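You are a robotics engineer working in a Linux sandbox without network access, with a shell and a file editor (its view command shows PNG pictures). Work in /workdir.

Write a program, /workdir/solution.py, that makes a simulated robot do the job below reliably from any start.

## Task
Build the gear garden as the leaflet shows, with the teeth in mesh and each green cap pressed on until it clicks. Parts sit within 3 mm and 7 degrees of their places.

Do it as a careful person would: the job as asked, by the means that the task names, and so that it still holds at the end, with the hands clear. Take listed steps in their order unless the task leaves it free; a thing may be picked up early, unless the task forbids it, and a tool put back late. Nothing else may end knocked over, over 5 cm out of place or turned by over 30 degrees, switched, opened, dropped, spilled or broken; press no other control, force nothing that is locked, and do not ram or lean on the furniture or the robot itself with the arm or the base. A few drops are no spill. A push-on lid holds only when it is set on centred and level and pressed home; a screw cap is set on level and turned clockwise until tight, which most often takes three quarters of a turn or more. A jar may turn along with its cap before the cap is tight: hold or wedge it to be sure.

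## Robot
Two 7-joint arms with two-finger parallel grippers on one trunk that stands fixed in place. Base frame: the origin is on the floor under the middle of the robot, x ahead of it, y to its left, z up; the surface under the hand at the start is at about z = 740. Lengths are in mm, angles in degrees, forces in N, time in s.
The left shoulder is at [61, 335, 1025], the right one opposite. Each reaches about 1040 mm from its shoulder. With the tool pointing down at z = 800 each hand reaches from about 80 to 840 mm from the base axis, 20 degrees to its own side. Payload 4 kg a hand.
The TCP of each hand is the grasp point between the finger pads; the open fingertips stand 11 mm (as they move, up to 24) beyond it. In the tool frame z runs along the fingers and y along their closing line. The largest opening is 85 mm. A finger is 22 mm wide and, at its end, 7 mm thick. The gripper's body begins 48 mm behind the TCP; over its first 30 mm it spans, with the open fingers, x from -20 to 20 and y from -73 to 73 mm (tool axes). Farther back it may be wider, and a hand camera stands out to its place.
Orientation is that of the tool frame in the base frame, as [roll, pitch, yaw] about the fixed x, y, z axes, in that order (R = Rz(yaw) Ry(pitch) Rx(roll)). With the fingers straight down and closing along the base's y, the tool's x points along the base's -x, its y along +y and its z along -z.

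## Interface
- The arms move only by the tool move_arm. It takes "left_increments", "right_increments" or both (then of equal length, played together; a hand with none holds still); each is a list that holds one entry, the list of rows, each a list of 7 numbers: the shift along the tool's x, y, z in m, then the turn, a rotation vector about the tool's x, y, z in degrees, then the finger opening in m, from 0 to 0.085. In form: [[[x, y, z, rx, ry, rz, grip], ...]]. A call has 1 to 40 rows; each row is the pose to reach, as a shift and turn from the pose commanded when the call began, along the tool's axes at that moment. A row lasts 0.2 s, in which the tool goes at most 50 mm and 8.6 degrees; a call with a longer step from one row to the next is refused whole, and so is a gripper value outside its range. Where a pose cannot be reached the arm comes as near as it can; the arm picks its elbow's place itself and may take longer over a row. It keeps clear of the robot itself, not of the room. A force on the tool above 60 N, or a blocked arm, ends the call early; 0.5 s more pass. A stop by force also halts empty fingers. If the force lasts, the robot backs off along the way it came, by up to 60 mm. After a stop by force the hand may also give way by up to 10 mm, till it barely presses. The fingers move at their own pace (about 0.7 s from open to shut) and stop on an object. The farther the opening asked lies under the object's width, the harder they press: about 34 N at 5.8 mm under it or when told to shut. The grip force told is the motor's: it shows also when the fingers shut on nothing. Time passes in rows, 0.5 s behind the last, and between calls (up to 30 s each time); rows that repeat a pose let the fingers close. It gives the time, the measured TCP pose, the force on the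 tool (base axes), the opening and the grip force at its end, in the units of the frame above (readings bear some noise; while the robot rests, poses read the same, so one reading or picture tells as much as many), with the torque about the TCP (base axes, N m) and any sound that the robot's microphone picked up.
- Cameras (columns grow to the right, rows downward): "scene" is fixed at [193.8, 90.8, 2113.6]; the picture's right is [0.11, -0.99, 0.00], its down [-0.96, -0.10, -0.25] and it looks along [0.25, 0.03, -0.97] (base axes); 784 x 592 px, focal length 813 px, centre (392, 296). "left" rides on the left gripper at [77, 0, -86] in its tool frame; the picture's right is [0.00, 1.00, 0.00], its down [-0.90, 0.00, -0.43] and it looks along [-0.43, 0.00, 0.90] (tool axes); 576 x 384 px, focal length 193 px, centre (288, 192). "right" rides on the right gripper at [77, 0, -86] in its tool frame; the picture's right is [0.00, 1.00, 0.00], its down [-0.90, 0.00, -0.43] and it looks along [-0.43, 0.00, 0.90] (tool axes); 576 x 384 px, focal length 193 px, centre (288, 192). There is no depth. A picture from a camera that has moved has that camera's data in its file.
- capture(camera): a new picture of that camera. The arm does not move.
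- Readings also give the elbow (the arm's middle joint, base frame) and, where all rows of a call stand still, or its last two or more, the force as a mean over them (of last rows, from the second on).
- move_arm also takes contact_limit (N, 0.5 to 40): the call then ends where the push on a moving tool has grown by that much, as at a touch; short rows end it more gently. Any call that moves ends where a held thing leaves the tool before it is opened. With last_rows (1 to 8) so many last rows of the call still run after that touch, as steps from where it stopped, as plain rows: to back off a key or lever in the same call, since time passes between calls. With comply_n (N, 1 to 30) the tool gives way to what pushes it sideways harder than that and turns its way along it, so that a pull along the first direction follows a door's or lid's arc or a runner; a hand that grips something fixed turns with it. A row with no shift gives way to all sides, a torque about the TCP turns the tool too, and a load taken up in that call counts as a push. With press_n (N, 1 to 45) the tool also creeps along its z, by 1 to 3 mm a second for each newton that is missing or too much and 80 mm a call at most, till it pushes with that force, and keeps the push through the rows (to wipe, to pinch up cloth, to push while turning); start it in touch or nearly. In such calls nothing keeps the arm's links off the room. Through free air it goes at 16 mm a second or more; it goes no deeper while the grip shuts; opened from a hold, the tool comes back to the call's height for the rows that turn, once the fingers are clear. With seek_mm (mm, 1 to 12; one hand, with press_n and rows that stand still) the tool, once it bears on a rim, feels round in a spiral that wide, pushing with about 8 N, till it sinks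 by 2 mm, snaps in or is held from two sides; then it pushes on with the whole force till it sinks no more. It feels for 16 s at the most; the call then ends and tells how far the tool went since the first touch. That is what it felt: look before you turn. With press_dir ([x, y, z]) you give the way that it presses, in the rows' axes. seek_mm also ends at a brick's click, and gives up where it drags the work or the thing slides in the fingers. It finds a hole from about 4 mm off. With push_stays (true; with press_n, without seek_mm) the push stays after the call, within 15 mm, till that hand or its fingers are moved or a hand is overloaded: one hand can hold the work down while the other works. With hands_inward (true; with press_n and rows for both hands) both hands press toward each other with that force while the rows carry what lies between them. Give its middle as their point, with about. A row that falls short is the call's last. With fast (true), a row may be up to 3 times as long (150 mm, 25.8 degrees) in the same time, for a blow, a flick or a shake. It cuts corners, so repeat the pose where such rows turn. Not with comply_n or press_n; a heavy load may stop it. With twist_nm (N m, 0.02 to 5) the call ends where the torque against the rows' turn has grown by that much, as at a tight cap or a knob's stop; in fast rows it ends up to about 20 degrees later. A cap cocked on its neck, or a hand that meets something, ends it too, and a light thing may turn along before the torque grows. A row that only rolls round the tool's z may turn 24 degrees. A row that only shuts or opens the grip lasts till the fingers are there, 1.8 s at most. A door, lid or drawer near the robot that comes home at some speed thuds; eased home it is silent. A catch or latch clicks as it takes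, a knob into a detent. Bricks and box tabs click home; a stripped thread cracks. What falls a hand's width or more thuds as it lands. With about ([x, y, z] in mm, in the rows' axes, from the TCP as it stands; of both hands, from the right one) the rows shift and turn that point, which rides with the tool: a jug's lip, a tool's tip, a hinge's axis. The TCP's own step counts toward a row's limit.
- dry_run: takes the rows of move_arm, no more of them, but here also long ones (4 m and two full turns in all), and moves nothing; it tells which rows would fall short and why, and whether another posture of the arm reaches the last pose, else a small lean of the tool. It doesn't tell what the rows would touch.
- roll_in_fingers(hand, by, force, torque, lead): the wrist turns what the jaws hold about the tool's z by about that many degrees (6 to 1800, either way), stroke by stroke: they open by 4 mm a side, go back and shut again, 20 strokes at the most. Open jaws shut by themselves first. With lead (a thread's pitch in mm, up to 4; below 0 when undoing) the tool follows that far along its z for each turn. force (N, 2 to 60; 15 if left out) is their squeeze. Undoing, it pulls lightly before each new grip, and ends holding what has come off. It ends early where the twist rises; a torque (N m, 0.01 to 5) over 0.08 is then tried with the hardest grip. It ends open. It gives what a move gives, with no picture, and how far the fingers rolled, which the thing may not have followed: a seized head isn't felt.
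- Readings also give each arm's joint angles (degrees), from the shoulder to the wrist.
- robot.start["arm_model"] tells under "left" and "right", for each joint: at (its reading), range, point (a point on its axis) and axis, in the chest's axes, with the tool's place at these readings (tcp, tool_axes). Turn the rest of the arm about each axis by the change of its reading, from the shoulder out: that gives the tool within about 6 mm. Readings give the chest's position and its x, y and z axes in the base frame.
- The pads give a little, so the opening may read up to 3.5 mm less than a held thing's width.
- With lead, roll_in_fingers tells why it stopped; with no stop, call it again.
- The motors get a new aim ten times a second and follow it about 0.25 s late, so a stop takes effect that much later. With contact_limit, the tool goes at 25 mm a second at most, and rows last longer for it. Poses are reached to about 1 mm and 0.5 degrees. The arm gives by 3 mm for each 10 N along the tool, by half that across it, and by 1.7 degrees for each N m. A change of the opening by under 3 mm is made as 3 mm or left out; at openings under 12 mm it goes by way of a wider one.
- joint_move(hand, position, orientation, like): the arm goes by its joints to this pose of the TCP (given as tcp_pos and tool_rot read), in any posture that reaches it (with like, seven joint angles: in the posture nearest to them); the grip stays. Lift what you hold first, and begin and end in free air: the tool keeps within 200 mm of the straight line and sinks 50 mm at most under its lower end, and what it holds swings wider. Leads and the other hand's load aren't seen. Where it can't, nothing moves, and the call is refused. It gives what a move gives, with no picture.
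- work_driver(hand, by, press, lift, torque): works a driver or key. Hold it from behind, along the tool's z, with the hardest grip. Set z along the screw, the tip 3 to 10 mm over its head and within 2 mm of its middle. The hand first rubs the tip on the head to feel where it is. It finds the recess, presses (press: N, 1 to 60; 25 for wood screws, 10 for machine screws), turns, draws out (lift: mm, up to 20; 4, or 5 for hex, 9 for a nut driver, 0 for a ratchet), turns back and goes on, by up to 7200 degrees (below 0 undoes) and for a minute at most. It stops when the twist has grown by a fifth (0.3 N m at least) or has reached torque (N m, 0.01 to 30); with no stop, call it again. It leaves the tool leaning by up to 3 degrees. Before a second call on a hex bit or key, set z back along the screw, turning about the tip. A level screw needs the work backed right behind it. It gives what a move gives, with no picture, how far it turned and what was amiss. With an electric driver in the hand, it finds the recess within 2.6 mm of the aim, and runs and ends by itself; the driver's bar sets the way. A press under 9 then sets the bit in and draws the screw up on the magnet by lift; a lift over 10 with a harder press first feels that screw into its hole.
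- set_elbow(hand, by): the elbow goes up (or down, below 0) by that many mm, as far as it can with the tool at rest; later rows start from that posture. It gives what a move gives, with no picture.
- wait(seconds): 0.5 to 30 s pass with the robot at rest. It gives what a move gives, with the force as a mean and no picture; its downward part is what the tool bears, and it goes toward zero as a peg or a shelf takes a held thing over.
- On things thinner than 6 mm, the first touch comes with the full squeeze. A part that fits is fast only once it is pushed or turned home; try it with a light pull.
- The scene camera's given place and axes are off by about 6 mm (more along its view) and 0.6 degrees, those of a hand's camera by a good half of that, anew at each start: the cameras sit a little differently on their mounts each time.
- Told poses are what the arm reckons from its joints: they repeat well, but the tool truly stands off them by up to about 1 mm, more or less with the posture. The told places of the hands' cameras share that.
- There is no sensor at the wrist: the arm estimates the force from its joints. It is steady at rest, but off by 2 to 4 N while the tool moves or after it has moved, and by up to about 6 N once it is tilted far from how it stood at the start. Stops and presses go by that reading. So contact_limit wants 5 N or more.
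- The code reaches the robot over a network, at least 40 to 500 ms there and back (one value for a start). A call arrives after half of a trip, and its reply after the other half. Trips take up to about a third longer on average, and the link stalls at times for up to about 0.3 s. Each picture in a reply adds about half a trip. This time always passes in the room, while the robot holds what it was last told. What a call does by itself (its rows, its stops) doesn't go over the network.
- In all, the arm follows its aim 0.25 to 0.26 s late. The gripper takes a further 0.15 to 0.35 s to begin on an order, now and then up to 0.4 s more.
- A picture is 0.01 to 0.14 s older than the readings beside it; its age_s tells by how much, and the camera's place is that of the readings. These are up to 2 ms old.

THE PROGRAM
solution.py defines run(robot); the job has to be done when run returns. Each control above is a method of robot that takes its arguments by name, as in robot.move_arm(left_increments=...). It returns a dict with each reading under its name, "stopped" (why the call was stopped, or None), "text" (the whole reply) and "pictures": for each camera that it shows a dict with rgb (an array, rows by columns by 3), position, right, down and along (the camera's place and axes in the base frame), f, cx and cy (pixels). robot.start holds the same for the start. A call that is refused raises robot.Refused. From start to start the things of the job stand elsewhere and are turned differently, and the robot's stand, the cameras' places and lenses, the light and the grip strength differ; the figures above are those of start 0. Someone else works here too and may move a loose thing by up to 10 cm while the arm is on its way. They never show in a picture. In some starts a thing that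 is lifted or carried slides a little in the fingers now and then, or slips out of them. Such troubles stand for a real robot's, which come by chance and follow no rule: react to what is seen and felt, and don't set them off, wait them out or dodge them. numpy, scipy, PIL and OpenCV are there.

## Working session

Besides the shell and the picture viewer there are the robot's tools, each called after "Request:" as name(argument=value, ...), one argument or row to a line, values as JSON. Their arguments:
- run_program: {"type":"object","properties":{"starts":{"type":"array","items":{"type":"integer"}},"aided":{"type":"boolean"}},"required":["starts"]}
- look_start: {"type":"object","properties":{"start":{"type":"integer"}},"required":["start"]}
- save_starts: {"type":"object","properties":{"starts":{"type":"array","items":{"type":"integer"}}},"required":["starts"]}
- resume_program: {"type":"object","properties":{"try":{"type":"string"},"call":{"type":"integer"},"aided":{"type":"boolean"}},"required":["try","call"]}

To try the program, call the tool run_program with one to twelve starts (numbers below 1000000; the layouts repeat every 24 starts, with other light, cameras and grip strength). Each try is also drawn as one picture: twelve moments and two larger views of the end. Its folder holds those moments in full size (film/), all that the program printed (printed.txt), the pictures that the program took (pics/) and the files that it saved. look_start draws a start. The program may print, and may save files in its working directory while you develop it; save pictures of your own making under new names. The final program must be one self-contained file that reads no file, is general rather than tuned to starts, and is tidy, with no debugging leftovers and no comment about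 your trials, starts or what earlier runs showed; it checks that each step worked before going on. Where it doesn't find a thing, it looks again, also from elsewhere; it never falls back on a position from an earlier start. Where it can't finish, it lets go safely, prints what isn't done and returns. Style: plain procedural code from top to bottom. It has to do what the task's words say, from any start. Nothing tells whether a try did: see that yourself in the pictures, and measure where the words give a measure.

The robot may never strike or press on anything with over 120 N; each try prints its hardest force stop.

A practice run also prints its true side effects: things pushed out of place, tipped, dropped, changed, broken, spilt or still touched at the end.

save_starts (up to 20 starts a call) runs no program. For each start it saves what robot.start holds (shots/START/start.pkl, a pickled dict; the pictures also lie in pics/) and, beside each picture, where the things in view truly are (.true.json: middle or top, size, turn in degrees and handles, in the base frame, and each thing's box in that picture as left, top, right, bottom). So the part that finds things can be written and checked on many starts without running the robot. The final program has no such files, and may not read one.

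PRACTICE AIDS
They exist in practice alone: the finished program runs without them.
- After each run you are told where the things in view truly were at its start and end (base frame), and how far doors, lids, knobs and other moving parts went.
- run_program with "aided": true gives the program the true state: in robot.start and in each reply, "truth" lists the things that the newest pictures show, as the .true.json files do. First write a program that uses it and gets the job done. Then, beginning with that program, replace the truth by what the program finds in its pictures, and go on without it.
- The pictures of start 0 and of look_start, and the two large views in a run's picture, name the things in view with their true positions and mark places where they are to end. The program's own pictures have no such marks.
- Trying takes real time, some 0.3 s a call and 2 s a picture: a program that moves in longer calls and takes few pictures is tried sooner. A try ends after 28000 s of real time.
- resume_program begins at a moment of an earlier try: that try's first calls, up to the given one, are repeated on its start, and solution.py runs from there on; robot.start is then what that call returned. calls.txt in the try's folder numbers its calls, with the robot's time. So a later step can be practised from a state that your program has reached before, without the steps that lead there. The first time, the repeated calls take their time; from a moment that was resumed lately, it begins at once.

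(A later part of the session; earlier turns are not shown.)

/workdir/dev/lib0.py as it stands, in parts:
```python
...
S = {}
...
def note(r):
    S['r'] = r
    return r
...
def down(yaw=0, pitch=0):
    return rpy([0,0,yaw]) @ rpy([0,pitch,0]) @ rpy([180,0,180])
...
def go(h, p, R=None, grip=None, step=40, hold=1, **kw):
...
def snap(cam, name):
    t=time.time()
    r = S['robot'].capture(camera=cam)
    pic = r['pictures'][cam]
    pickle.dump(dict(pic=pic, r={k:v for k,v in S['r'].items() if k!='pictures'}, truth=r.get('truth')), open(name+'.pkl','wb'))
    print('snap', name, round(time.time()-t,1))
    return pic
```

```bash
cd /workdir; ls -R runs/004_start0 | head -60; head -c 3500 runs/004_start0/printed.txt; cat runs/004_start0/calls.txt | cut -c1-200 | head
```

```text
runs/004_start0:
blue.pkl
board1.pkl
board2.pkl
calls.txt
daisy.pkl
film
film.png
lying.pkl
pics
printed.txt
red.pkl
solution.py
yellow.pkl

runs/004_start0/film:
00_0s.png
01_0s.png
02_5s.png
03_5s.png
04_11s.png
05_11s.png
06_18s.png
07_18s.png
08_18s.png
09_18s.png
10_18s.png
11_18s.png

runs/004_start0/pics:
000_left.json
000_left.png
000_right.json
000_right.png
000_scene.json
000_scene.png
002_left.json
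002_left.png
004_left.json
004_left.png
007_left.json
007_left.png
009_left.json
009_left.png
011_left.json
011_left.png
016_right.json
016_right.png
020_right.json
020_right.png
021_scene.json
021_scene.png
go left [560 140 900] -> [560.5, 140.4, 899.4] [180.0, 0.0, -180.0] F [0.2, -1.6, -1.1] gap 85.1 0.1 stop None t 2.0 [] 1.3
time: 2.0
left_tcp_pos: [560.5, 140.4, 899.4]
left_tool_rot: [180.0, 0.0, -180.0]
left_force: [0.2, -1.6, -1.1]
left_ft_torque: [0.11, -0.03, -0.05]
left_finger_gap: 85.1
left_gripper_force: 0.1
left_joint angles: [8.0, 40.1, -22.4, 79.7, 16.0, 63.4, 147.2]
left_elbow: [326.9, 297.9, 1348.0]
right_tcp_pos: [479.9, -255.3, 1027.5]
right_tool_rot: [180.0, 0.1, 180.0]
right_force: [-0.5, 0.3, 0.1]
right_ft_torque: [-0.03, -0.1, 0.09]
right_finger_gap: 85.1
right_gripper_force: 0.1
right_joint angles: [-32.5, 32.9, -70.2, 87.8, 31.2, 81.2, 140.4]
right_elbow: [243.0, -458.2, 1381.3]
left joints allow a turn about the tool's z of: [60.0, -360.0]
chest position: [-0.1, 0.0, 1024.7]
chest axes: [[1.0, 0.0, 0.0], [0.0, 1.0, 0.0], [0.0, 0.0, 1.0]]
dict_keys(['stopped', 'text', 'time', 'left_tcp_pos', 'left_tool_rot', 'left_force', 'left_ft_torque', 'left_finger_gap', 'left_gripper_force', 'left_joint angles', 'left_elbow', 'right_tcp_pos', 'right_tool_rot', 'right_force', 'right_ft_torque', 'right_finger_gap', 'right_gripper_force', 'right_joint angles', 'right_elbow', "left joints allow a turn about the tool's z of", 'chest position', 'chest axes', 'truth', 'pictures'])
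snap board1 0.6
go left [600 140 830] -> [599.2, 139.8, 829.6] [180.0, -0.1, 179.9] F [0.4, -1.2, 1.1] gap 85.1 0.2 stop None t 3.2 [] 0.8
snap board2 0.5
go left [610 364 810] -> [610.1, 364.0, 810.6] [180.0, 0.0, 179.9] F [1.0, -0.5, -0.6] gap 85.1 0.0 stop None t 5.3 [] 1.4
snap yellow 0.6
go left [600 475 820] -> [599.5, 474.9, 820.1] [179.9, 0.1, -179.8] F [0.1, -1.2, 0.2] gap 85.1 0.1 stop None t 6.9 [] 1.1
snap red 0.4
go left [440 420 810] -> [439.5, 419.7, 809.9] [179.9, 0.1, -179.8] F [0.3, -1.6, -1.7] gap 85.1 0.0 stop None t 8.8 [] 1.1
snap blue 0.4
go left [ 440  420 1000] -> [440.5, 420.6, 1000.8] [-179.7, 0.0, 179.7] F [-0.1, -1.3, -0.3] gap 85.1 0.2 stop None t 10.7 [] 1.2
go right [430 -77 900] -> [429.4, -76.8, 899.7] [-179.9, 0.0, 180.0] F [-0.3, 0.0, 0.2] gap 85.1 0.0 stop None t 12.6 [] 1.4
go right [400 -77 790] -> [400.1, -77.1, 790.7] [180.0, 0.1, 180.0] F [-0.8, -0.3, -0.1] gap 85.1 0.1 stop None t 14.0 [] 0.9
snap lying 0.4
go right [500 -77 900] -> [500.6, -77.4, 899.6] [180.0, 0.0, 180.0] F [0.6, -0.2, -1.0] gap 85.1 0.0 stop None t 15.6 [] 1.0
go right [730 -95 830] -> [730.0, -94.9, 828.8] [-180.0, -0.2, 180.0] F [0.2, -0.5, 0.5] gap 85.1 0.1 stop None t 17.9 [] 1.4
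snap daisy 0.5
taken dict_keys(['stopped', 'text', 'taken', 'truth', 'pictures'])
[{'name': 'wooden axle', 'centre': [415.0, -84.0, 748.0], 'size': [20.0, 20.0, 50.0], 'yaw': 11.0, 'tilt': 99, 'foot_top_z': [731.0, 766.0]}, {'name': 'red gear', 'centre': [631.0, 475.0, 770.0], 'size': [68.0, 68.0, 42.0], 'yaw': -90.0, 'tilt': 0, 'foot_top_z': [749.0, 791.0]}, {'name': 'wooden axle', 'centre': [441.0, -70.0, 748.0], 'size': [20.0, 20.0, 50.0], 'yaw': 175.0, 'tilt': 99, 'foot_top_z': [731.0, 766.0]}, {'name': 'yellow gear', 'centre': [638.0, 364.0, 761.0], 'size': [48.0, 48.0, 24.0], 'yaw': 35.0, 'tilt': 0, 'foot_top_z': [749.0, 773.0]}, {'name': 'wooden axle', 'centre': [525.0, -5.0, 774.0], 'size': [20.0, 20.0, 50.0], 'yaw': 16.0, 'tilt': 0, 'foot_top_z': [749.0, 799.0]}, {'name': 'blue gear', 'centre': [464.0, 420.0, 756.0], 'size': [58.0, 56.0, 16.0], 'yaw': 54.0, 'tilt': 18, 'foot_top_z': [736.0, 776.0]}, {'name': 'wooden axle', 'centre': [704.0, -128.0, 774.0], 1 2.0 s move_arm
2 2.0 s capture
3 3.2 s move_arm
4 3.3 s capture
5 5.3 s move_arm
6 5.4 s capture
7 6.9 s move_arm
8 7.0 s capture
9 8.8 s move_arm
10 8.9 s capture
```

View /workdir/runs/004_start0/film.png

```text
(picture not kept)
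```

```bash
cd /workdir; cat > dev/mont.py <<'E'
import sys,cv2,numpy as np
# usage: mont.py out cols scale files...
out,cols,k=sys.argv[1],int(sys.argv[2]),float(sys.argv[3])
ims=[]
for f in sys.argv[4:]:
    im=cv2.imread(f); im=cv2.resize(im,None,fx=k,fy=k,interpolation=cv2.INTER_CUBIC if k>=1 else cv2.INTER_AREA)
    cv2.putText(im,f.split('/')[-1],(5,15),0,.5,(255,0,255),1); ims.append(im)
H=max(i.shape[0] for i in ims);W=max(i.shape[1] for i in ims)
ims=[cv2.copyMakeBorder(i,0,H-i.shape[0],0,W-i.shape[1],0) for i in ims]
while len(ims)%cols: ims.append(ims[0]*0)
cv2.imwrite(out,np.vstack([np.hstack(ims[i:i+cols]) for i in range(0,len(ims),cols)]))
E
P=runs/004_start0/pics; python3 dev/mont.py dev/m.png 2 1.4 $P/002_left.png $P/004_left.png $P/007_left.png $P/009_left.png $P/011_left.png $P/016_right.png
```

```text
(no output)
```

View /workdir/dev/m.png

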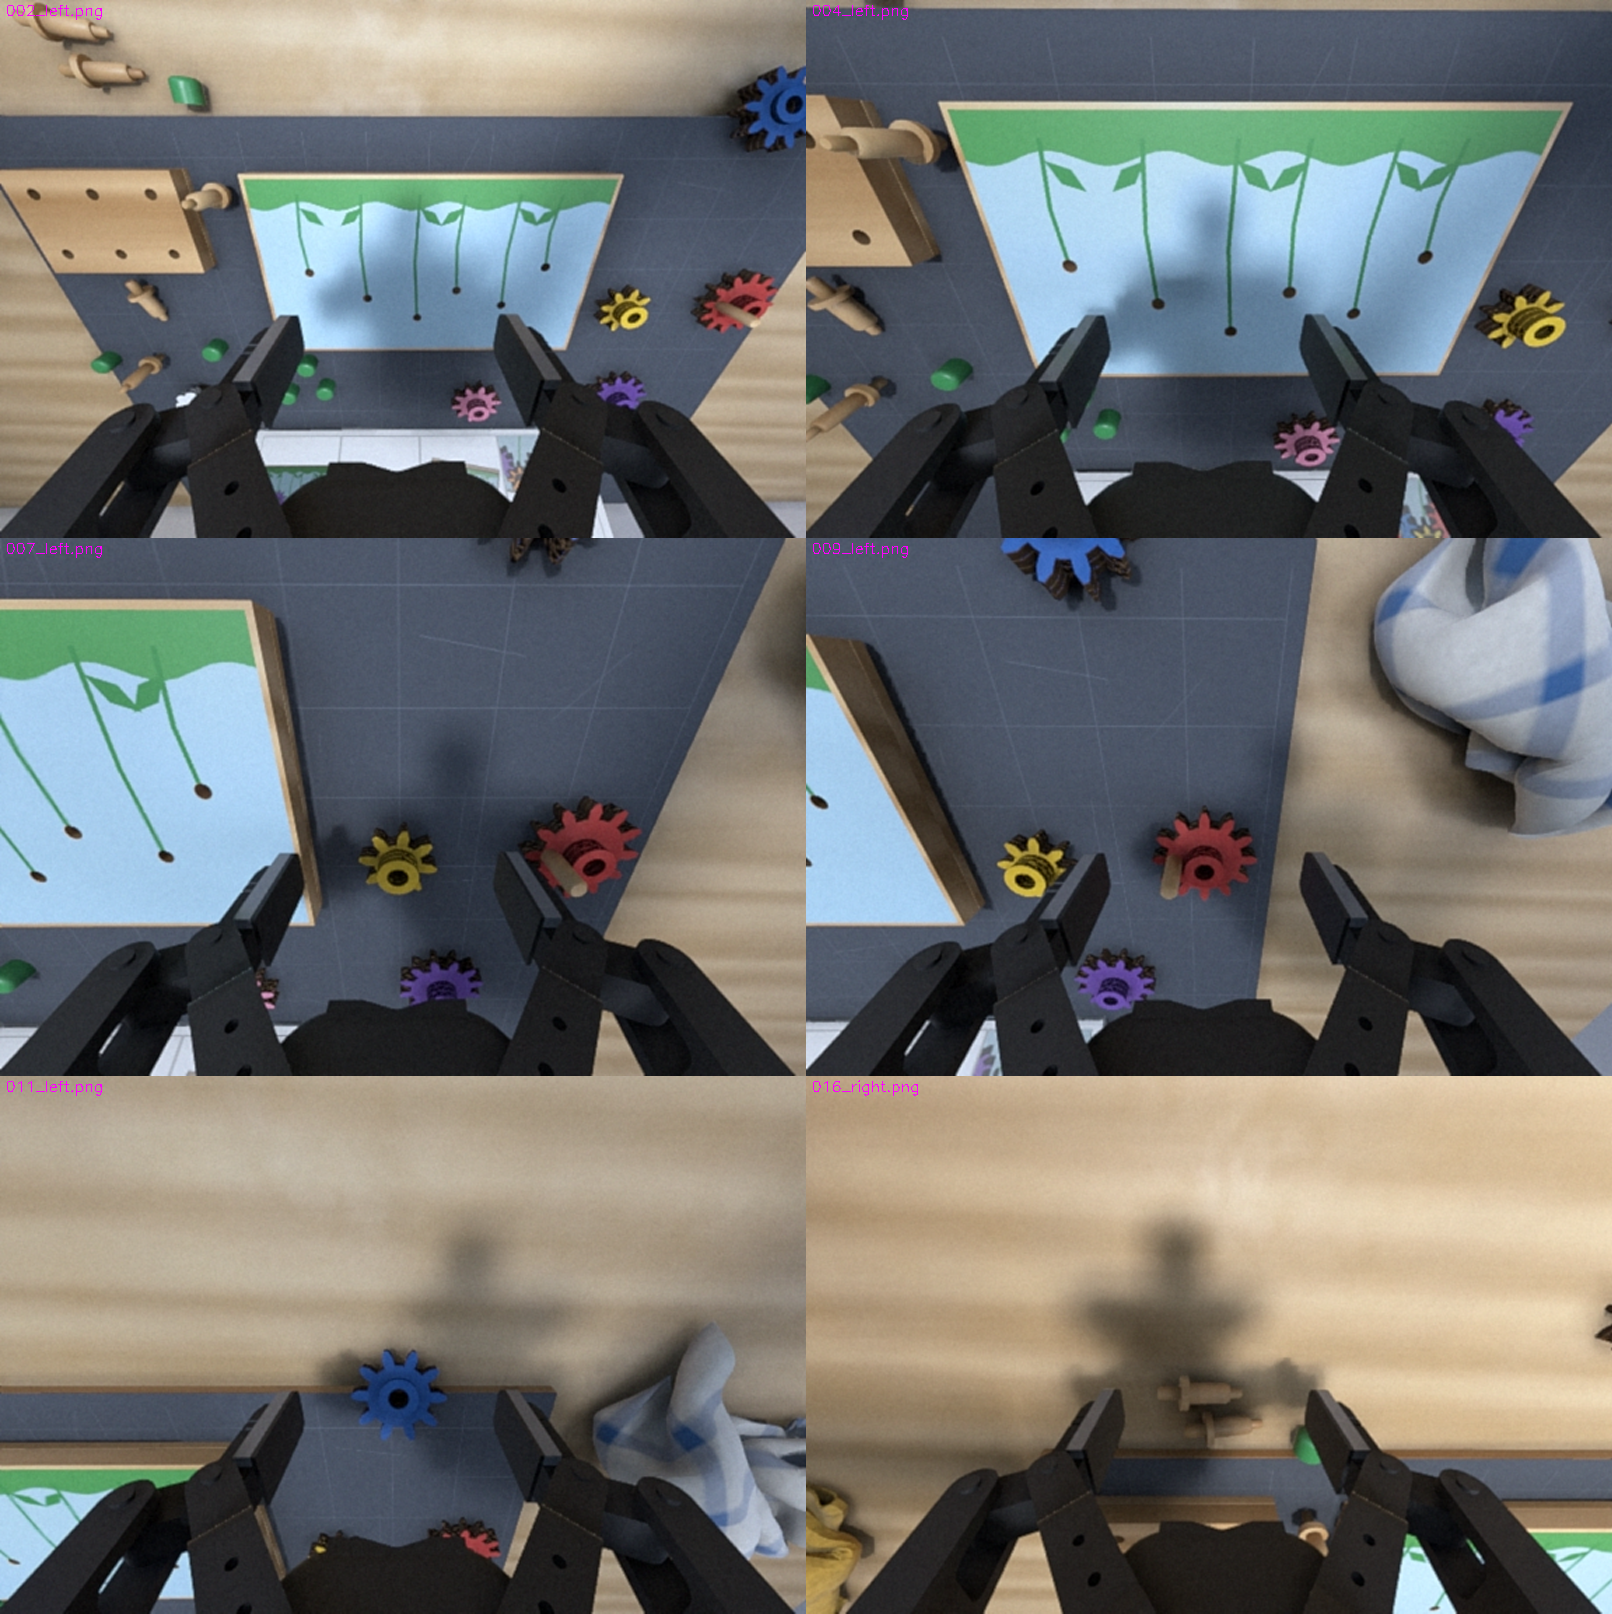

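```bash
cd /workdir; cat > dev/t1.py <<'E'
import pickle,numpy as np,cv2
from scipy.spatial.transform import Rotation as Rot
np.set_printoptions(precision=3,suppress=True,linewidth=200)
crops=[]
for s in range(8):
    d=pickle.load(open(f'shots/{s}/start.pkl','rb'))
    for h in ('left','right'):
        R=Rot.from_euler('xyz',d[h+'_tool_rot'],degrees=True).as_matrix();p=np.array(d[h+'_tcp_pos']);c=d['pictures'][h]
        print(s,h,R.T@(c['position']-p),R.T@c['right'],R.T@c['along'])
    crops.append(d['pictures']['left']['rgb'][210:384,130:450])
cv2.imwrite('dev/m.png',np.vstack([np.hstack(crops[:4]),np.hstack(crops[4:])])[...,::-1])
E
python3 dev/t1.py
cat > dev/e2.py <<'E'
def run(robot):
    S['robot']=robot; note(robot.start)
    i=0
    for h,sg in (('left',1),('right',-1)):
        for (x,y,z,yaw,pitch) in [(600,160,880,0,0),(600,160,810,0,0),(560,100,810,0,0),(600,220,810,0,-15),(620,160,830,-30*sg,0),(620,160,830,45*sg,0),(620,160,830,90*sg,0),(620,160,830,135*sg,0),(620,160,830,170*sg,0),(620,160,830,90*sg,-25),(620,160,830,0,20),(660,160,830,0,-25)]:
            go(h,[x,y,z],down(yaw,pitch),hold=2); snap(h,'cal_%s_%02d'%(h,i)); i+=1
        go(h,[500,160,950],down())
        go(h,[450,450*sg,1000],down())
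    h='right'
    go(h,[620,-105,900],down())
    for k,(x,y,z,yaw,pitch) in enumerate([(690,-105,830,0,0),(690,-105,820,-40,0),(628,-105,830,-90,0),(640,-110,820,-130,0),(560,-5,850,0,0),(560,-5,850,-90,0),(763,-95,830,0,0),(763,-95,830,-60,0),(720,37,800,0,0),(720,37,800,-70,0)]):
        go(h,[x,y,z],down(yaw,pitch),hold=2); snap(h,'obj_%02d'%k)
    go(h,[500,-300,1000],down())
    h='left'
    for k,(x,y,z,yaw,pitch) in enumerate([(700,364,830,0,0),(700,475,830,0,0),(530,420,820,0,0),(436,160,800,0,0),(600,300,850,0,0),(760,232,810,0,0),(760,398,810,0,0),(700,398,810,90,0),(700,398,810,170,0)]):
        go(h,[x,y,z],down(yaw,pitch),hold=2); snap(h,'gear_%02d'%k)
    go(h,[500,400,1000],down())
    for g in (85,70,55,40,25,12,0):
        go(h,[300,400,900],down(),grip=g,hold=4); snap(h,'grip_%02d'%g)
E
cat dev/lib0.py dev/e2.py > solution.py
```

```text
0 left [ 76.401   0.767 -85.3  ] [0.002 1.    0.002] [-0.43  -0.001  0.903]
0 right [ 77.649   0.3   -86.536] [0.    1.    0.002] [-0.429 -0.002  0.904]
1 left [ 76.9     0.334 -85.7  ] [-0.001  1.     0.001] [-0.43  -0.002  0.903]
1 right [ 76.948  -0.319 -86.235] [-0.001  1.     0.002] [-0.43  -0.002  0.903]
2 left [ 76.801  -0.366 -85.6  ] [0.001 1.    0.001] [-0.429 -0.     0.903]
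2 right [ 76.2  -0.  -86.3] [0.002 1.    0.   ] [-0.43   0.001  0.903]
3 left [ 76.751   0.716 -85.965] [ 0.001  1.    -0.   ] [-0.431  0.001  0.902]
3 right [ 77.149  -0.249 -86.335] [ 0.     1.    -0.001] [-0.431  0.001  0.903]
4 left [ 76.1    -0.349 -85.4  ] [-0.002  1.    -0.002] [-0.431  0.001  0.902]
4 right [ 76.497   0.783 -86.469] [-0.001  1.    -0.002] [-0.431  0.001  0.903]
5 left [ 77.149   0.7   -85.565] [0.    1.    0.001] [-0.431 -0.001  0.902]
5 right [ 77.449  -0.5   -86.435] [ 0.  1. -0.] [-0.43   0.     0.903]
6 left [ 77.65    0.15  -85.765] [0. 1. 0.] [-0.431  0.     0.902]
6 right [ 76.6  -0.8 -86.7] [0.001 1.    0.001] [-0.43  -0.001  0.903]
7 left [ 77.048   0.734 -85.366] [0.    1.    0.001] [-0.43  -0.001  0.903]
7 right [ 77.649  -0.349 -86.436] [0.001 1.    0.001] [-0.429 -0.001  0.903]
```

Request:
run_program(
  starts=[0],
)

```text
start 0: the program ran to its end; ended at 129 s after 107 calls; force stops 0; side effects: none; picture: runs/005_start0/film.png
truly, at the start (base frame, mm): wooden axle middle [415.0, -84.0, 748.0], turned 11.0 degrees; red gear middle [631.0, 475.0, 770.0], turned -90.0 degrees; wooden axle middle [441.0, -70.0, 748.0], turned 175.0 degrees; yellow gear middle [638.0, 364.0, 761.0], turned 35.0 degrees; wooden axle middle [525.0, -5.0, 774.0], turned 16.0 degrees; blue gear middle [464.0, 420.0, 756.0], turned 54.0 degrees; wooden axle middle [704.0, -128.0, 774.0], turned -110.0 degrees; orange gear middle [366.0, 160.0, 752.0], turned -141.0 degrees; wooden axle middle [485.0, -193.0, 774.0], turned 83.0 degrees; purple gear middle [763.0, 398.0, 761.0], turned 103.0 degrees; wooden axle middle [628.0, -105.0, 757.0], turned 54.0 degrees; pink gear middle [773.0, 232.0, 761.0], turned -117.0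 degrees; daisy disc middle [763.0, -95.0, 765.0], turned -90.0 degrees; axle cap middle [713.0, 37.0, 757.0], turned -146.0 degrees; axle cap middle [690.0, -59.0, 757.0], turned -36.0 degrees; axle cap middle [750.0, 53.0, 757.0], turned -85.0 degrees
truly, at the end (base frame, mm): wooden axle middle [415.0, -84.0, 748.0], turned 11.0 degrees; red gear middle [631.0, 475.0, 770.0], turned -90.0 degrees; wooden axle middle [441.0, -70.0, 748.0], turned 175.0 degrees; yellow gear middle [638.0, 364.0, 761.0], turned 35.0 degrees; wooden axle middle [525.0, -5.0, 774.0], turned 16.0 degrees; blue gear middle [464.0, 420.0, 756.0], turned 54.0 degrees; wooden axle middle [704.0, -128.0, 774.0], turned -110.0 degrees; orange gear middle [366.0, 160.0, 752.0], turned -141.0 degrees; wooden axle middle [485.0, -193.0, 774.0], turned 83.0 degrees; purple gear middle [763.0, 398.0, 761.0], turned 103.0 degrees; wooden axle middle [628.0, -105.0, 757.0], turned 54.0 degrees; pink gear middle [773.0, 232.0, 761.0], turned -117.0 degrees; daisy disc middle [763.0, -95.0, 765.0], turned -90.0 degrees; axle cap middle [713.0, 37.0, 757.0], turned -146.0 degrees; axle cap middle [690.0, -59.0, 757.0], turned -36.0 degrees; axle cap middle [750.0, 53.0, 757.0], turned -85.0 degrees
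179.9, 0.0, -179.8] F [0.2, -0.5, -0.5] gap 85.1 0.2 stop None t 89.5 [] 2.4
go left [700 364 830] -> [699.7, 364.7, 828.8] [-179.8, -0.1, -180.0] F [0.2, -0.4, -1.2] gap 85.1 0.0 stop None t 92.1 [] 1.8
snap gear_00 0.8
go left [700 475 830] -> [699.6, 474.6, 830.3] [-180.0, 0.0, -180.0] F [0.1, -0.9, -1.2] gap 85.1 0.0 stop None t 93.8 [] 1.1
snap gear_01 0.6
go left [530 420 820] -> [529.9, 419.9, 820.9] [-180.0, 0.0, -180.0] F [0.0, -1.1, 0.0] gap 85.1 0.1 stop None t 95.8 [] 1.5
snap gear_02 0.6
go left [436 160 800] -> [437.1, 159.5, 799.4] [179.8, 0.0, -179.9] F [-0.7, -1.1, -1.0] gap 85.1 0.1 stop None t 98.3 [] 1.8
snap gear_03 0.6
go left [600 300 850] -> [600.3, 301.0, 849.3] [-180.0, -0.1, 180.0] F [0.9, -1.1, 0.2] gap 85.1 0.0 stop None t 100.6 [] 1.6
snap gear_04 0.5
go left [760 232 810] -> [759.5, 230.8, 810.2] [179.9, -0.1, 180.0] F [1.1, -0.6, -1.6] gap 85.1 0.0 stop None t 102.7 [] 1.4
snap gear_05 0.6
go left [760 398 810] -> [760.0, 398.6, 809.3] [-179.8, -0.1, 180.0] F [-0.9, -1.1, -1.0] gap 85.1 0.1 stop None t 104.8 [] 1.4
snap gear_06 0.7
go left [700 398 810] -> [699.5, 397.7, 809.8] [-179.7, 0.2, -90.2] F [0.2, -1.6, -1.0] gap 85.1 0.0 stop None t 108.2 [] 2.4
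snap gear_07 0.5
go left [700 398 810] -> [700.3, 398.0, 810.4] [179.9, 0.0, -9.8] F [0.2, -1.8, -1.3] gap 85.1 0.0 stop None t 111.5 [] 2.2
snap gear_08 0.6
go left [ 500  400 1000] -> [500.5, 400.3, 1000.1] [179.9, -0.3, 180.0] F [0.6, -2.0, -1.0] gap 85.1 0.1 stop None t 116.7 [] 3.1
go left [300 400 900] -> [299.8, 399.3, 899.1] [-179.7, 0.1, -179.9] F [-0.7, -1.6, -1.0] gap 85.1 0.0 stop None t 119.3 [] 1.5
snap grip_85 0.7
go left [300 400 900] -> [301.0, 400.4, 900.3] [179.8, 0.0, -179.9] F [-0.9, -1.5, -0.9] gap 70.4 0.0 stop None t 121.0 [] 1.0
snap grip_70 0.5
go left [300 400 900] -> [299.5, 399.3, 899.5] [-179.9, 0.0, 179.7] F [0.1, -1.8, -0.5] gap 55.3 0.1 stop None t 122.6 [] 0.9
snap grip_55 0.5
go left [300 400 900] -> [300.2, 400.5, 900.5] [-179.9, 0.0, -179.8] F [-0.3, -0.9, -1.1] gap 40.3 0.1 stop None t 124.3 [] 0.8
snap grip_40 0.5
go left [300 400 900] -> [300.3, 400.3, 899.8] [-179.9, 0.0, -179.8] F [0.1, -1.5, -1.0] gap 25.2 0.1 stop None t 125.9 [] 0.9
snap grip_25 0.7
go left [300 400 900] -> [299.3, 399.3, 899.7] [-179.9, 0.0, 179.7] F [0.6, -1.8, -1.0] gap 12.4 0.1 stop None t 127.6 [] 0.9
snap grip_12 0.6
go left [300 400 900] -> [300.3, 400.2, 899.8] [179.6, 0.0, 179.7] F [0.4, -1.9, -0.1] gap 0.0 24.9 stop None t 129.3 [] 1.0
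snap grip_00 0.6
```

View /workdir/dev/m.png

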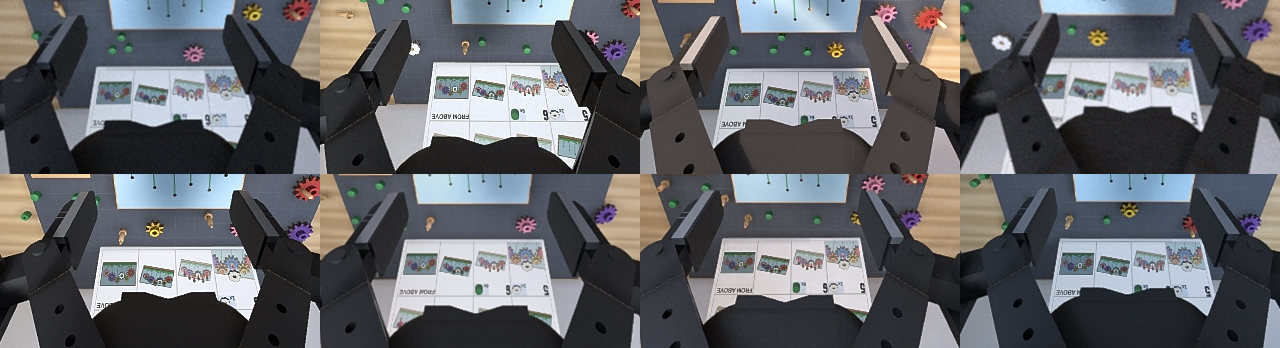

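```bash
cd /workdir; cat > dev/t2.py <<'E'
import pickle,numpy as np,cv2,glob
from scipy.spatial.transform import Rotation as Rot
np.set_printoptions(precision=2,suppress=True,linewidth=200)
D='runs/005_start0/'
a=np.arctan2(77,161); 
al=np.array([-.4303,0,.9027]); Rc=np.array([[0,1,0],np.cross(al,[0,1,0]),al]).T
print(Rc)
for f in sorted(glob.glob(D+'grip*.pkl'))[::-1]+sorted(glob.glob(D+'cal_left*.pkl')):
    d=pickle.load(open(f,'rb')); c=d['pic']; r=d['r']
    Rw=np.array([c['right'],c['down'],c['along']]).T
    R=Rw@Rc.T; p=c['position']-R@[77,0,-86]
    print(f[-12:],p,Rot.from_matrix(R).as_euler('xyz',degrees=True),r['left_tcp_pos'],r['left_tool_rot'])
E
python3 dev/t2.py; P=runs/005_start0; python3 - <<'E'
import pickle,glob,cv2,numpy as np
ims=[pickle.load(open(f,'rb'))['pic']['rgb'] for f in sorted(glob.glob('/workdir/runs/005_start0/cal_left*.pkl'))]
cv2.imwrite('/workdir/dev/m.png',cv2.resize(np.vstack([np.hstack(ims[i:i+3]) for i in range(0,12,3)])[...,::-1],None,fx=.75,fy=.75,interpolation=cv2.INTER_AREA))
E
```

```text
[[ 0.   -0.9  -0.43]
 [ 1.    0.    0.  ]
 [ 0.   -0.43  0.9 ]]
/grip_85.pkl [300.6  399.81 898.5 ] [-179.62   -0.   -179.86] [299.8, 399.3, 899.1] [-179.7, 0.1, -179.9]
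/grip_70.pkl [301.4  400.74 899.62] [ 179.9    -0.06 -179.86] [301.0, 400.4, 900.3] [179.8, 0.0, -179.9]
/grip_55.pkl [299.77 399.96 898.88] [-179.8    -0.01  179.75] [299.5, 399.3, 899.5] [-179.9, 0.0, 179.7]
/grip_40.pkl [300.71 400.95 900.01] [-179.81   -0.06 -179.75] [300.2, 400.5, 900.5] [-179.9, 0.0, -179.8]
/grip_25.pkl [300.8  400.74 898.92] [-179.81   -0.06 -179.76] [300.3, 400.3, 899.8] [-179.9, 0.0, -179.8]
/grip_12.pkl [299.74 399.91 899.06] [-179.83   -0.04  179.74] [299.3, 399.3, 899.7] [-179.9, 0.0, 179.7]
/grip_00.pkl [300.73 400.94 899.15] [179.68  -0.11 179.75] [300.3, 400.2, 899.8] [179.6, 0.0, 179.7]
_left_00.pkl [600.52 161.14 879.21] [-179.9    -0.06  179.99] [600.0, 160.7, 879.8] [180.0, 0.0, 179.9]
_left_01.pkl [600.43 160.11 809.33] [-179.9    -0.05  179.96] [600.0, 159.5, 809.9] [180.0, 0.0, 179.9]
_left_02.pkl [560.41 100.41 809.41] [-179.92   -0.06 -179.82] [559.9, 99.8, 809.9] [180.0, 0.0, -179.9]
_left_03.pkl [599.94 220.84 809.57] [-179.94   15.18 -179.87] [599.4, 220.1, 810.2] [180.0, 15.2, -179.9]
_left_04.pkl [620.67 160.49 829.45] [-179.55   -0.19  150.11] [620.3, 160.1, 829.9] [-179.7, -0.2, 150.1]
_left_05.pkl [620.74 160.4  829.78] [-179.74    0.21 -134.99] [620.5, 159.4, 830.5] [-179.8, 0.3, -135.0]
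_left_06.pkl [620.5  161.18 828.91] [179.71  -0.22 -89.88] [620.3, 160.7, 829.9] [179.8, -0.1, -89.9]
_left_07.pkl [619.68 160.06 829.08] [179.86   0.13 -45.22] [619.5, 159.3, 829.6] [180.0, 0.2, -45.2]
_left_08.pkl [619.92 161.09 829.7 ] [179.69   0.07 -10.12] [619.9, 160.6, 829.8] [179.8, 0.0, -10.2]
_left_09.pkl [620.55 160.23 829.18] [-179.94   25.37  -89.77] [620.3, 159.4, 829.9] [-179.9, 25.5, -89.8]
_left_10.pkl [620.13 161.22 829.45] [-179.69  -20.12 -179.87] [619.8, 160.9, 830.2] [-179.8, -20.0, -179.9]
_left_11.pkl [660.49 159.66 829.18] [-179.59   25.2  -179.74] [659.9, 159.4, 829.7] [-179.7, 25.2, -179.8]
```

View /workdir/dev/m.png

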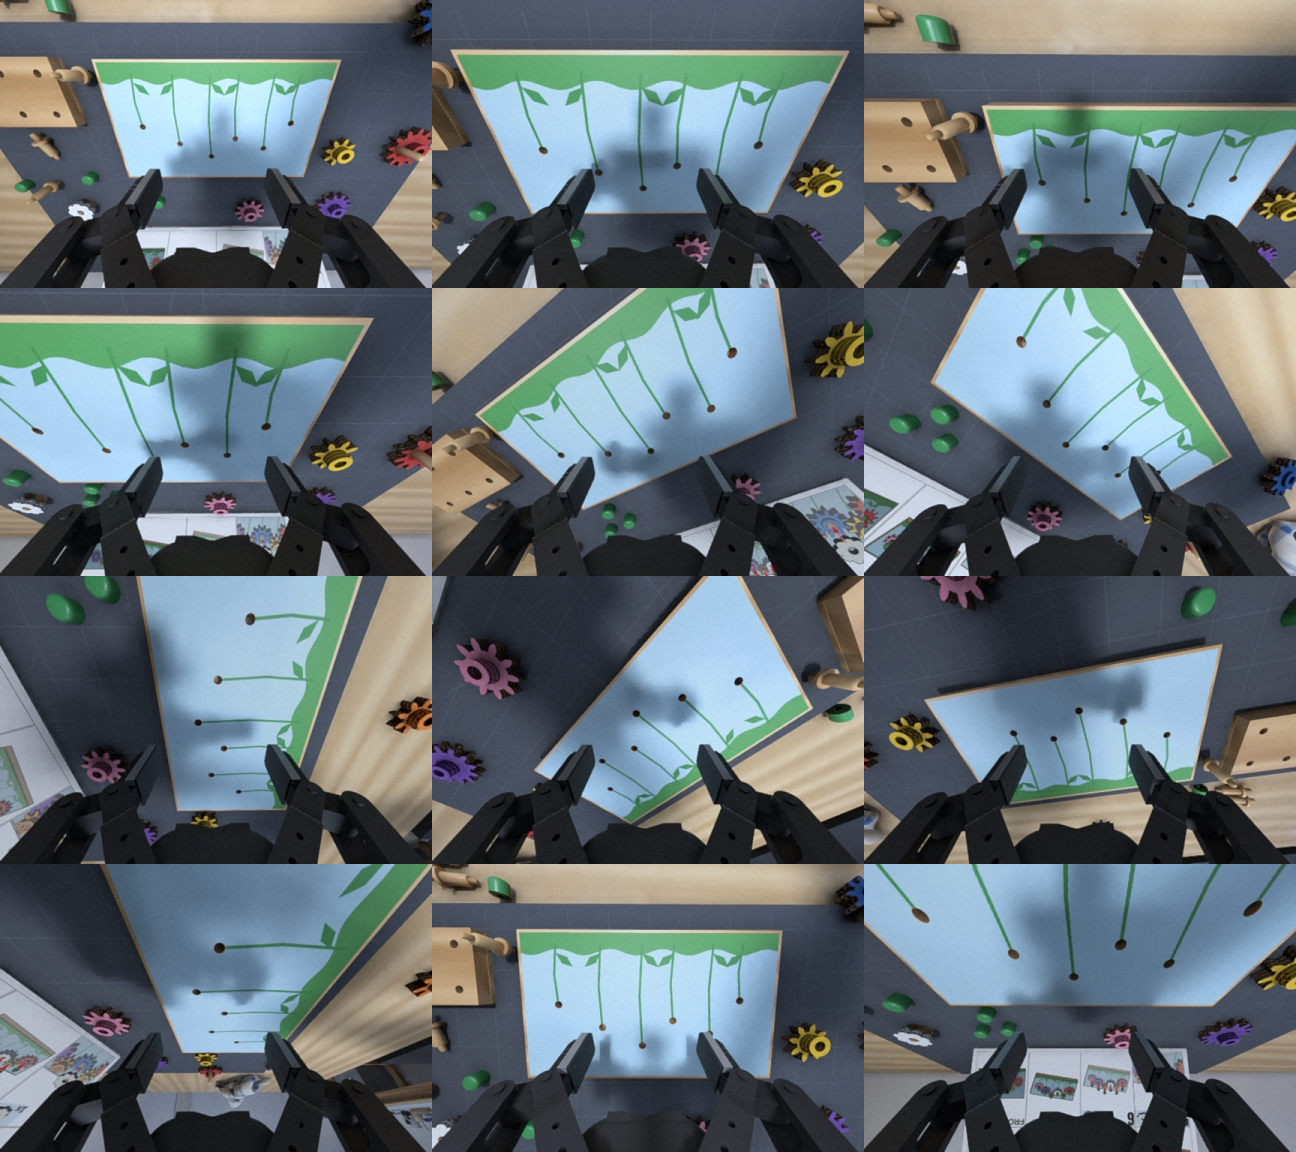

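```bash
cd /workdir; cat > dev/t3.py <<'E'
import pickle,numpy as np,cv2,glob
from scipy.spatial.transform import Rotation as Rot
from scipy.optimize import least_squares
from scipy import ndimage as ndi
np.set_printoptions(precision=2,suppress=True,linewidth=200)
D='runs/005_start0/'
al=np.array([-.4303,0,.9027]); Rc=np.array([[0,1,0],np.cross(al,[0,1,0]),al]).T
def load(f,h):
    d=pickle.load(open(f,'rb')); c=d['pic']; r=d['r']
    Rw=np.array([c['right'],c['down'],c['along']]).T
    u,_,vt=np.linalg.svd(Rw); Rw=u@vt
    Rt=Rot.from_euler('xyz',r[h+'_tool_rot'],degrees=True).as_matrix()
    return dict(img=c['rgb'].astype(np.float32),C=c['position'],R=Rw,f=c['f'],C2=np.array(r[h+'_tcp_pos'])+Rt@[77,0,-86],R2=Rt@Rc)
def cam(v,x,alt=False):
    C,R=(v['C2'],v['R2']) if alt else (v['C'],v['R'])
    return C+R@Rc.T@x[:3], R@Rot.from_rotvec(x[3:6],degrees=True).as_matrix()
def proj(C,R,f,P,k=0,c=(287.5,191.5)):
    q=(P-C)@R; u=q[...,:2]/q[...,2:]
    return u*(1+k*(u**2).sum(-1,keepdims=True))*f+c
def back(C,R,f,px,z):
    d=np.c_[(px-(287.5,191.5))/f,np.ones(len(px))]@R.T
    return C+d*((z-C[2])/d[:,2])[:,None]
def blobs(v):
    im=cv2.GaussianBlur(v['img'],(0,0),.8); bg=cv2.medianBlur(v['img'].astype(np.uint8),21).astype(float)
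    m=(im[...,0]>im[...,1]-3)&(im[...,2]<.7*bg[...,2])&(bg[...,2]>bg[...,0]+15)&(bg[...,2]>100)
    n,l,st,ce=cv2.connectedComponentsWithStats(m.astype(np.uint8))
    return np.array([c for c,s in zip(ce[1:],st[1:]) if 6<s[4]<300])
def ring(v,C,R,P,rad=4):
    a=np.linspace(0,2*np.pi,32,endpoint=False); a=a[np.abs(a-np.pi)>.7]; u=np.c_[np.cos(a),np.sin(a),0*a]
    P=P.copy()
    for it in range(3):
        rr=np.arange(1.5,7.6,.1); px=proj(C,R,v['f'],P+u[:,None]*rr[None,:,None])
        s=ndi.map_coordinates(v['img'][...,2],[px[...,1],px[...,0]],order=3,mode='nearest')
        lo=s[:,:5].mean(1); hi=s[:,-8:].mean(1)
        r=rr[0]+.1*np.clip((hi[:,None]-s)/(hi-lo)[:,None],-.2,1.2).sum(1)
        A=np.c_[u[:,:2],np.ones(len(a))]; x=np.linalg.lstsq(A,r,rcond=None)[0]; P[:2]+=x[:2]
    return proj(C,R,v['f'],P),x[2],np.std(r-A@x),(hi-lo).min()
for h in ('left','right'):
    V=[load(f,h) for f in sorted(glob.glob(D+f'cal_{h}*.pkl'))]
    b=back(V[0]['C'],V[0]['R'],193.3,blobs(V[0]),767)
    b=b[(b[:,0]>570)&(b[:,0]<650)&(b[:,1]>40)&(b[:,1]<300)]; H=b[np.argsort(-b[:,1])]; x=np.zeros(6)
    for it in range(3):
        obs=[]
        for i,v in enumerate(V):
            C,R=cam(v,x); B=back(C,R,193.3,blobs(v),H[0,2])
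            for j in range(6):
                d=np.linalg.norm(B-H[j],axis=1)
                if d.min()<12:
                    px,r,sd,ct=ring(v,C,R,B[d.argmin()])
                    if sd<.2 and ct>30: obs.append((i,j,px,r))
        for alt,free in ((True,0),(False,1),(False,0)):
            def res(p):
                return np.concatenate([proj(*cam(V[i],p,alt),193.3+free*p[24],p[6:24].reshape(6,3)[j],free*p[25])-px for i,j,px,r in obs])
            o=least_squares(res,np.r_[x,H.ravel(),0,0],loss='soft_l1',f_scale=.5)
            if it==2: print(h,alt,free,len(obs),'rms',np.std(o.fun),o.x[:6],o.x[24:]*[1,100], 'r',np.median([k[3] for k in obs]),o.x[6:24].reshape(6,3).mean(0))
        x=o.x[:6];H=o.x[6:24].reshape(6,3)
    print(H, np.linalg.norm(np.diff(H,axis=0),axis=1))
    r=o.fun.reshape(-1,2); I=np.array([k[0] for k in obs])
    print(np.array([r[I==i].mean(0) for i in range(12)]).T)
E
python3 dev/t3.py
```

```text
left True 0 60 rms 0.17565077703988222 [-1.06  1.47  1.5  -0.02  0.28  0.28] [   6.08 -344.3 ] r 3.9778867505075786 [610.01 170.07 770.83]
left False 1 60 rms 0.20589918363100768 [-1.18  1.66  1.12  0.1   0.2   0.4 ] [-0.57 -0.06] r 3.9778867505075786 [610.17 170.47 770.57]
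left False 0 60 rms 0.20770640980380473 [-0.84  1.66  0.9   0.04  0.2   0.4 ] [  1549.82 569192.35] r 3.9778867505075786 [610.17 170.46 770.44]
[[585.77 268.09 769.88]
 [624.4  234.85 770.32]
 [608.33 191.76 770.42]
 [637.58 156.37 770.57]
 [615.76 110.44 770.69]
 [589.17  61.28 770.73]] [50.96 45.98 45.92 50.85 55.89]
[[ 0.07 -0.15  0.12 -0.12 -0.23 -0.51  0.11 -0.02 -0.02  0.13  0.15  0.29]
 [ 0.    0.01 -0.28  0.17 -0.03 -0.1   0.15  0.1  -0.18 -0.11  0.17  0.04]]
right True 0 63 rms 0.12122805227496775 [ 2.1  -4.33 -5.38  0.22  0.58 -0.32] [ -12.88 1062.73] r 4.005305600969487 [610.27 171.01 771.86]
right False 1 63 rms 0.17051230605573223 [ 2.01 -4.29 -5.03  0.22  0.51 -0.29] [-0.6  -0.17] r 4.005305600969487 [609.19 170.92 772.37]
right False 0 63 rms 0.17390433415660467 [ 2.4  -4.3  -5.32  0.17  0.52 -0.29] [  1751.81 171536.25] r 4.005305600969487 [609.23 170.95 772.12]
[[583.8  268.37 771.92]
 [623.06 235.7  771.81]
 [607.24 192.32 772.06]
 [636.78 157.11 772.33]
 [615.39 110.81 772.25]
 [589.08  61.38 772.34]] [51.08 46.17 45.96 51.   55.99]
[[ 0.13 -0.2  -0.06 -0.    0.19 -0.16 -0.1  -0.09  0.13 -0.28  0.25  0.08]
 [-0.02 -0.22 -0.04  0.19  0.04 -0.08  0.19  0.2   0.12 -0.26 -0.13 -0.06]]
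```

```bash
cd /workdir; cat > dev/vl.py <<'E'
import pickle,numpy as np,cv2,glob
from scipy.spatial.transform import Rotation as Rot
from scipy.optimize import least_squares
from scipy import ndimage as ndi
np.set_printoptions(precision=2,suppress=True,linewidth=200)
al=np.array([-.4303,0,.9027]); Rc=np.array([[0,1,0],np.cross(al,[0,1,0]),al]).T
CAL={'left':np.array([-1.06,1.47,1.5,-0.02,0.28,0.28]),'right':np.array([2.1,-4.33,-5.38,0.22,0.58,-0.32])}
def load(f,h,x=None):
    d=pickle.load(open(f,'rb')); c=d['pic']; r=d['r']; x=CAL[h] if x is None else x
    Rt=Rot.from_euler('xyz',r[h+'_tool_rot'],degrees=True).as_matrix(); p=np.array(r[h+'_tcp_pos'])
    return dict(img=c['rgb'].astype(np.float32),f=c['f'],C=p+Rt@([77,0,-86]+x[:3]),R=Rt@Rc@Rot.from_rotvec(x[3:],degrees=True).as_matrix(),p=p,Rt=Rt)
def proj(v,P):
    q=(P-v['C'])@v['R']; return q[...,:2]/q[...,2:]*v['f']+(287.5,191.5)
def plane(v,O,U,W,half,k=8):
    a=(np.arange(2*half*k)+.5)/k-half
    P=np.array(O)+a[None,:,None]*np.array(U)+a[:,None,None]*np.array(W); px=proj(v,P).astype(np.float32)
    return np.clip(cv2.remap(v['img'],px[...,0],px[...,1],cv2.INTER_CUBIC),0,255).astype(np.uint8)
def facing(v,O,up,half,k=8):
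    d=np.array(O)-v['C']; d/=np.linalg.norm(d); up=np.array(up,float); U=np.cross(d,up); U/=np.linalg.norm(U)
    return plane(v,O,U,-up,half,k)
def grid(im,k=8,st=10):
    im=im.copy(); n=im.shape[0]
    for i in range(n//2%(st*k),n,st*k): im[i,::4]=(255,0,255); im[::4,i]=(255,0,255)
    return im
def save(ims,cols,f='dev/m.png'):
    ims=list(ims)
    while len(ims)%cols: ims.append(ims[0]*0)
    cv2.imwrite(f,np.vstack([np.hstack(ims[i:i+cols]) for i in range(0,len(ims),cols)])[...,::-1])
E
cat > dev/t4.py <<'E'
from vl import *
D='runs/005_start0/'
o=[load(D+'obj_%02d.pkl'%i,'right') for i in range(10)]
g=[load(D+'gear_%02d.pkl'%i,'left') for i in range(9)]
c=[load(D+'cal_left_%02d.pkl'%i,'left') for i in range(12)]
cr=[load(D+'cal_right_%02d.pkl'%i,'right') for i in range(12,24)]
Z=[0,0,1];k=5;H=36
ims=[plane(o[0],[628,-105,757],[0,-1,0],[-1,0,0],H,k),plane(o[1],[628,-105,757],[0,-1,0],[-1,0,0],H,k),facing(c[2],[525,-5,774],Z,H,k),facing(o[3],[525,-5,774],Z,H,k),
 plane(o[6],[763,-95,769],[0,-1,0],[-1,0,0],H,k),facing(o[8],[763,-95,765],Z,H,k),facing(o[6],[690,-59,757],Z,H,k),plane(c[7],[458,-5,750],[0,-1,0],[-1,0,0],H,k),
 plane(g[0],[638,364,761],[0,-1,0],[-1,0,0],H,k),plane(g[1],[631,475,761],[0,-1,0],[-1,0,0],H,k),plane(g[2],[464,420,759],[0,-1,0],[-1,0,0],H,k),plane(g[3],[366,160,752],[0,-1,0],[-1,0,0],H,k),
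 plane(g[8],[763,398,761],[0,-1,0],[-1,0,0],H,k),plane(g[5],[773,232,761],[0,-1,0],[-1,0,0],H,k),facing(g[0],[631,475,770],Z,H,k),facing(g[1],[638,364,761],Z,H,k)]
save([grid(i,k) for i in ims],4)
E
PYTHONPATH=dev python3 dev/t4.py
```

```text
Traceback (most recent call last):
  File "/workdir/dev/t4.py", line 1, in <module>
    from vl import *
  File "/workdir/dev/vl.py", line 1, in <module>
    import pickle,numpy as np,cv2,glob
ModuleNotFoundError: No module named 'cv2'
```

View /workdir/dev/m.png

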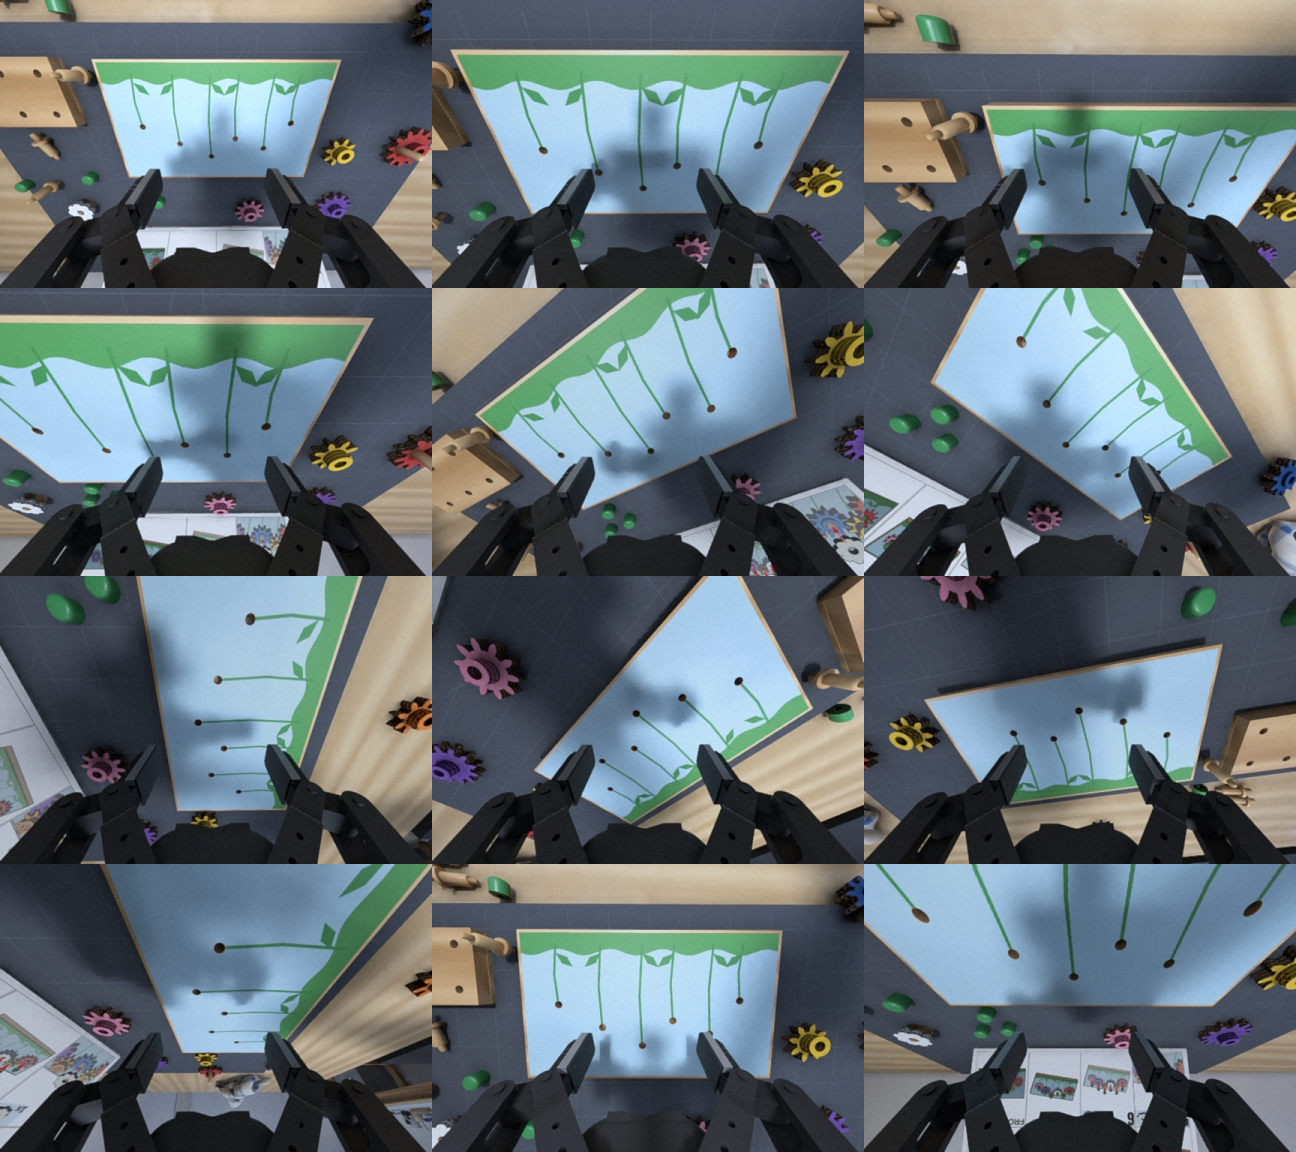

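```bash
cd /workdir; python3 dev/t4.py && echo ok
```

```text
ok
```

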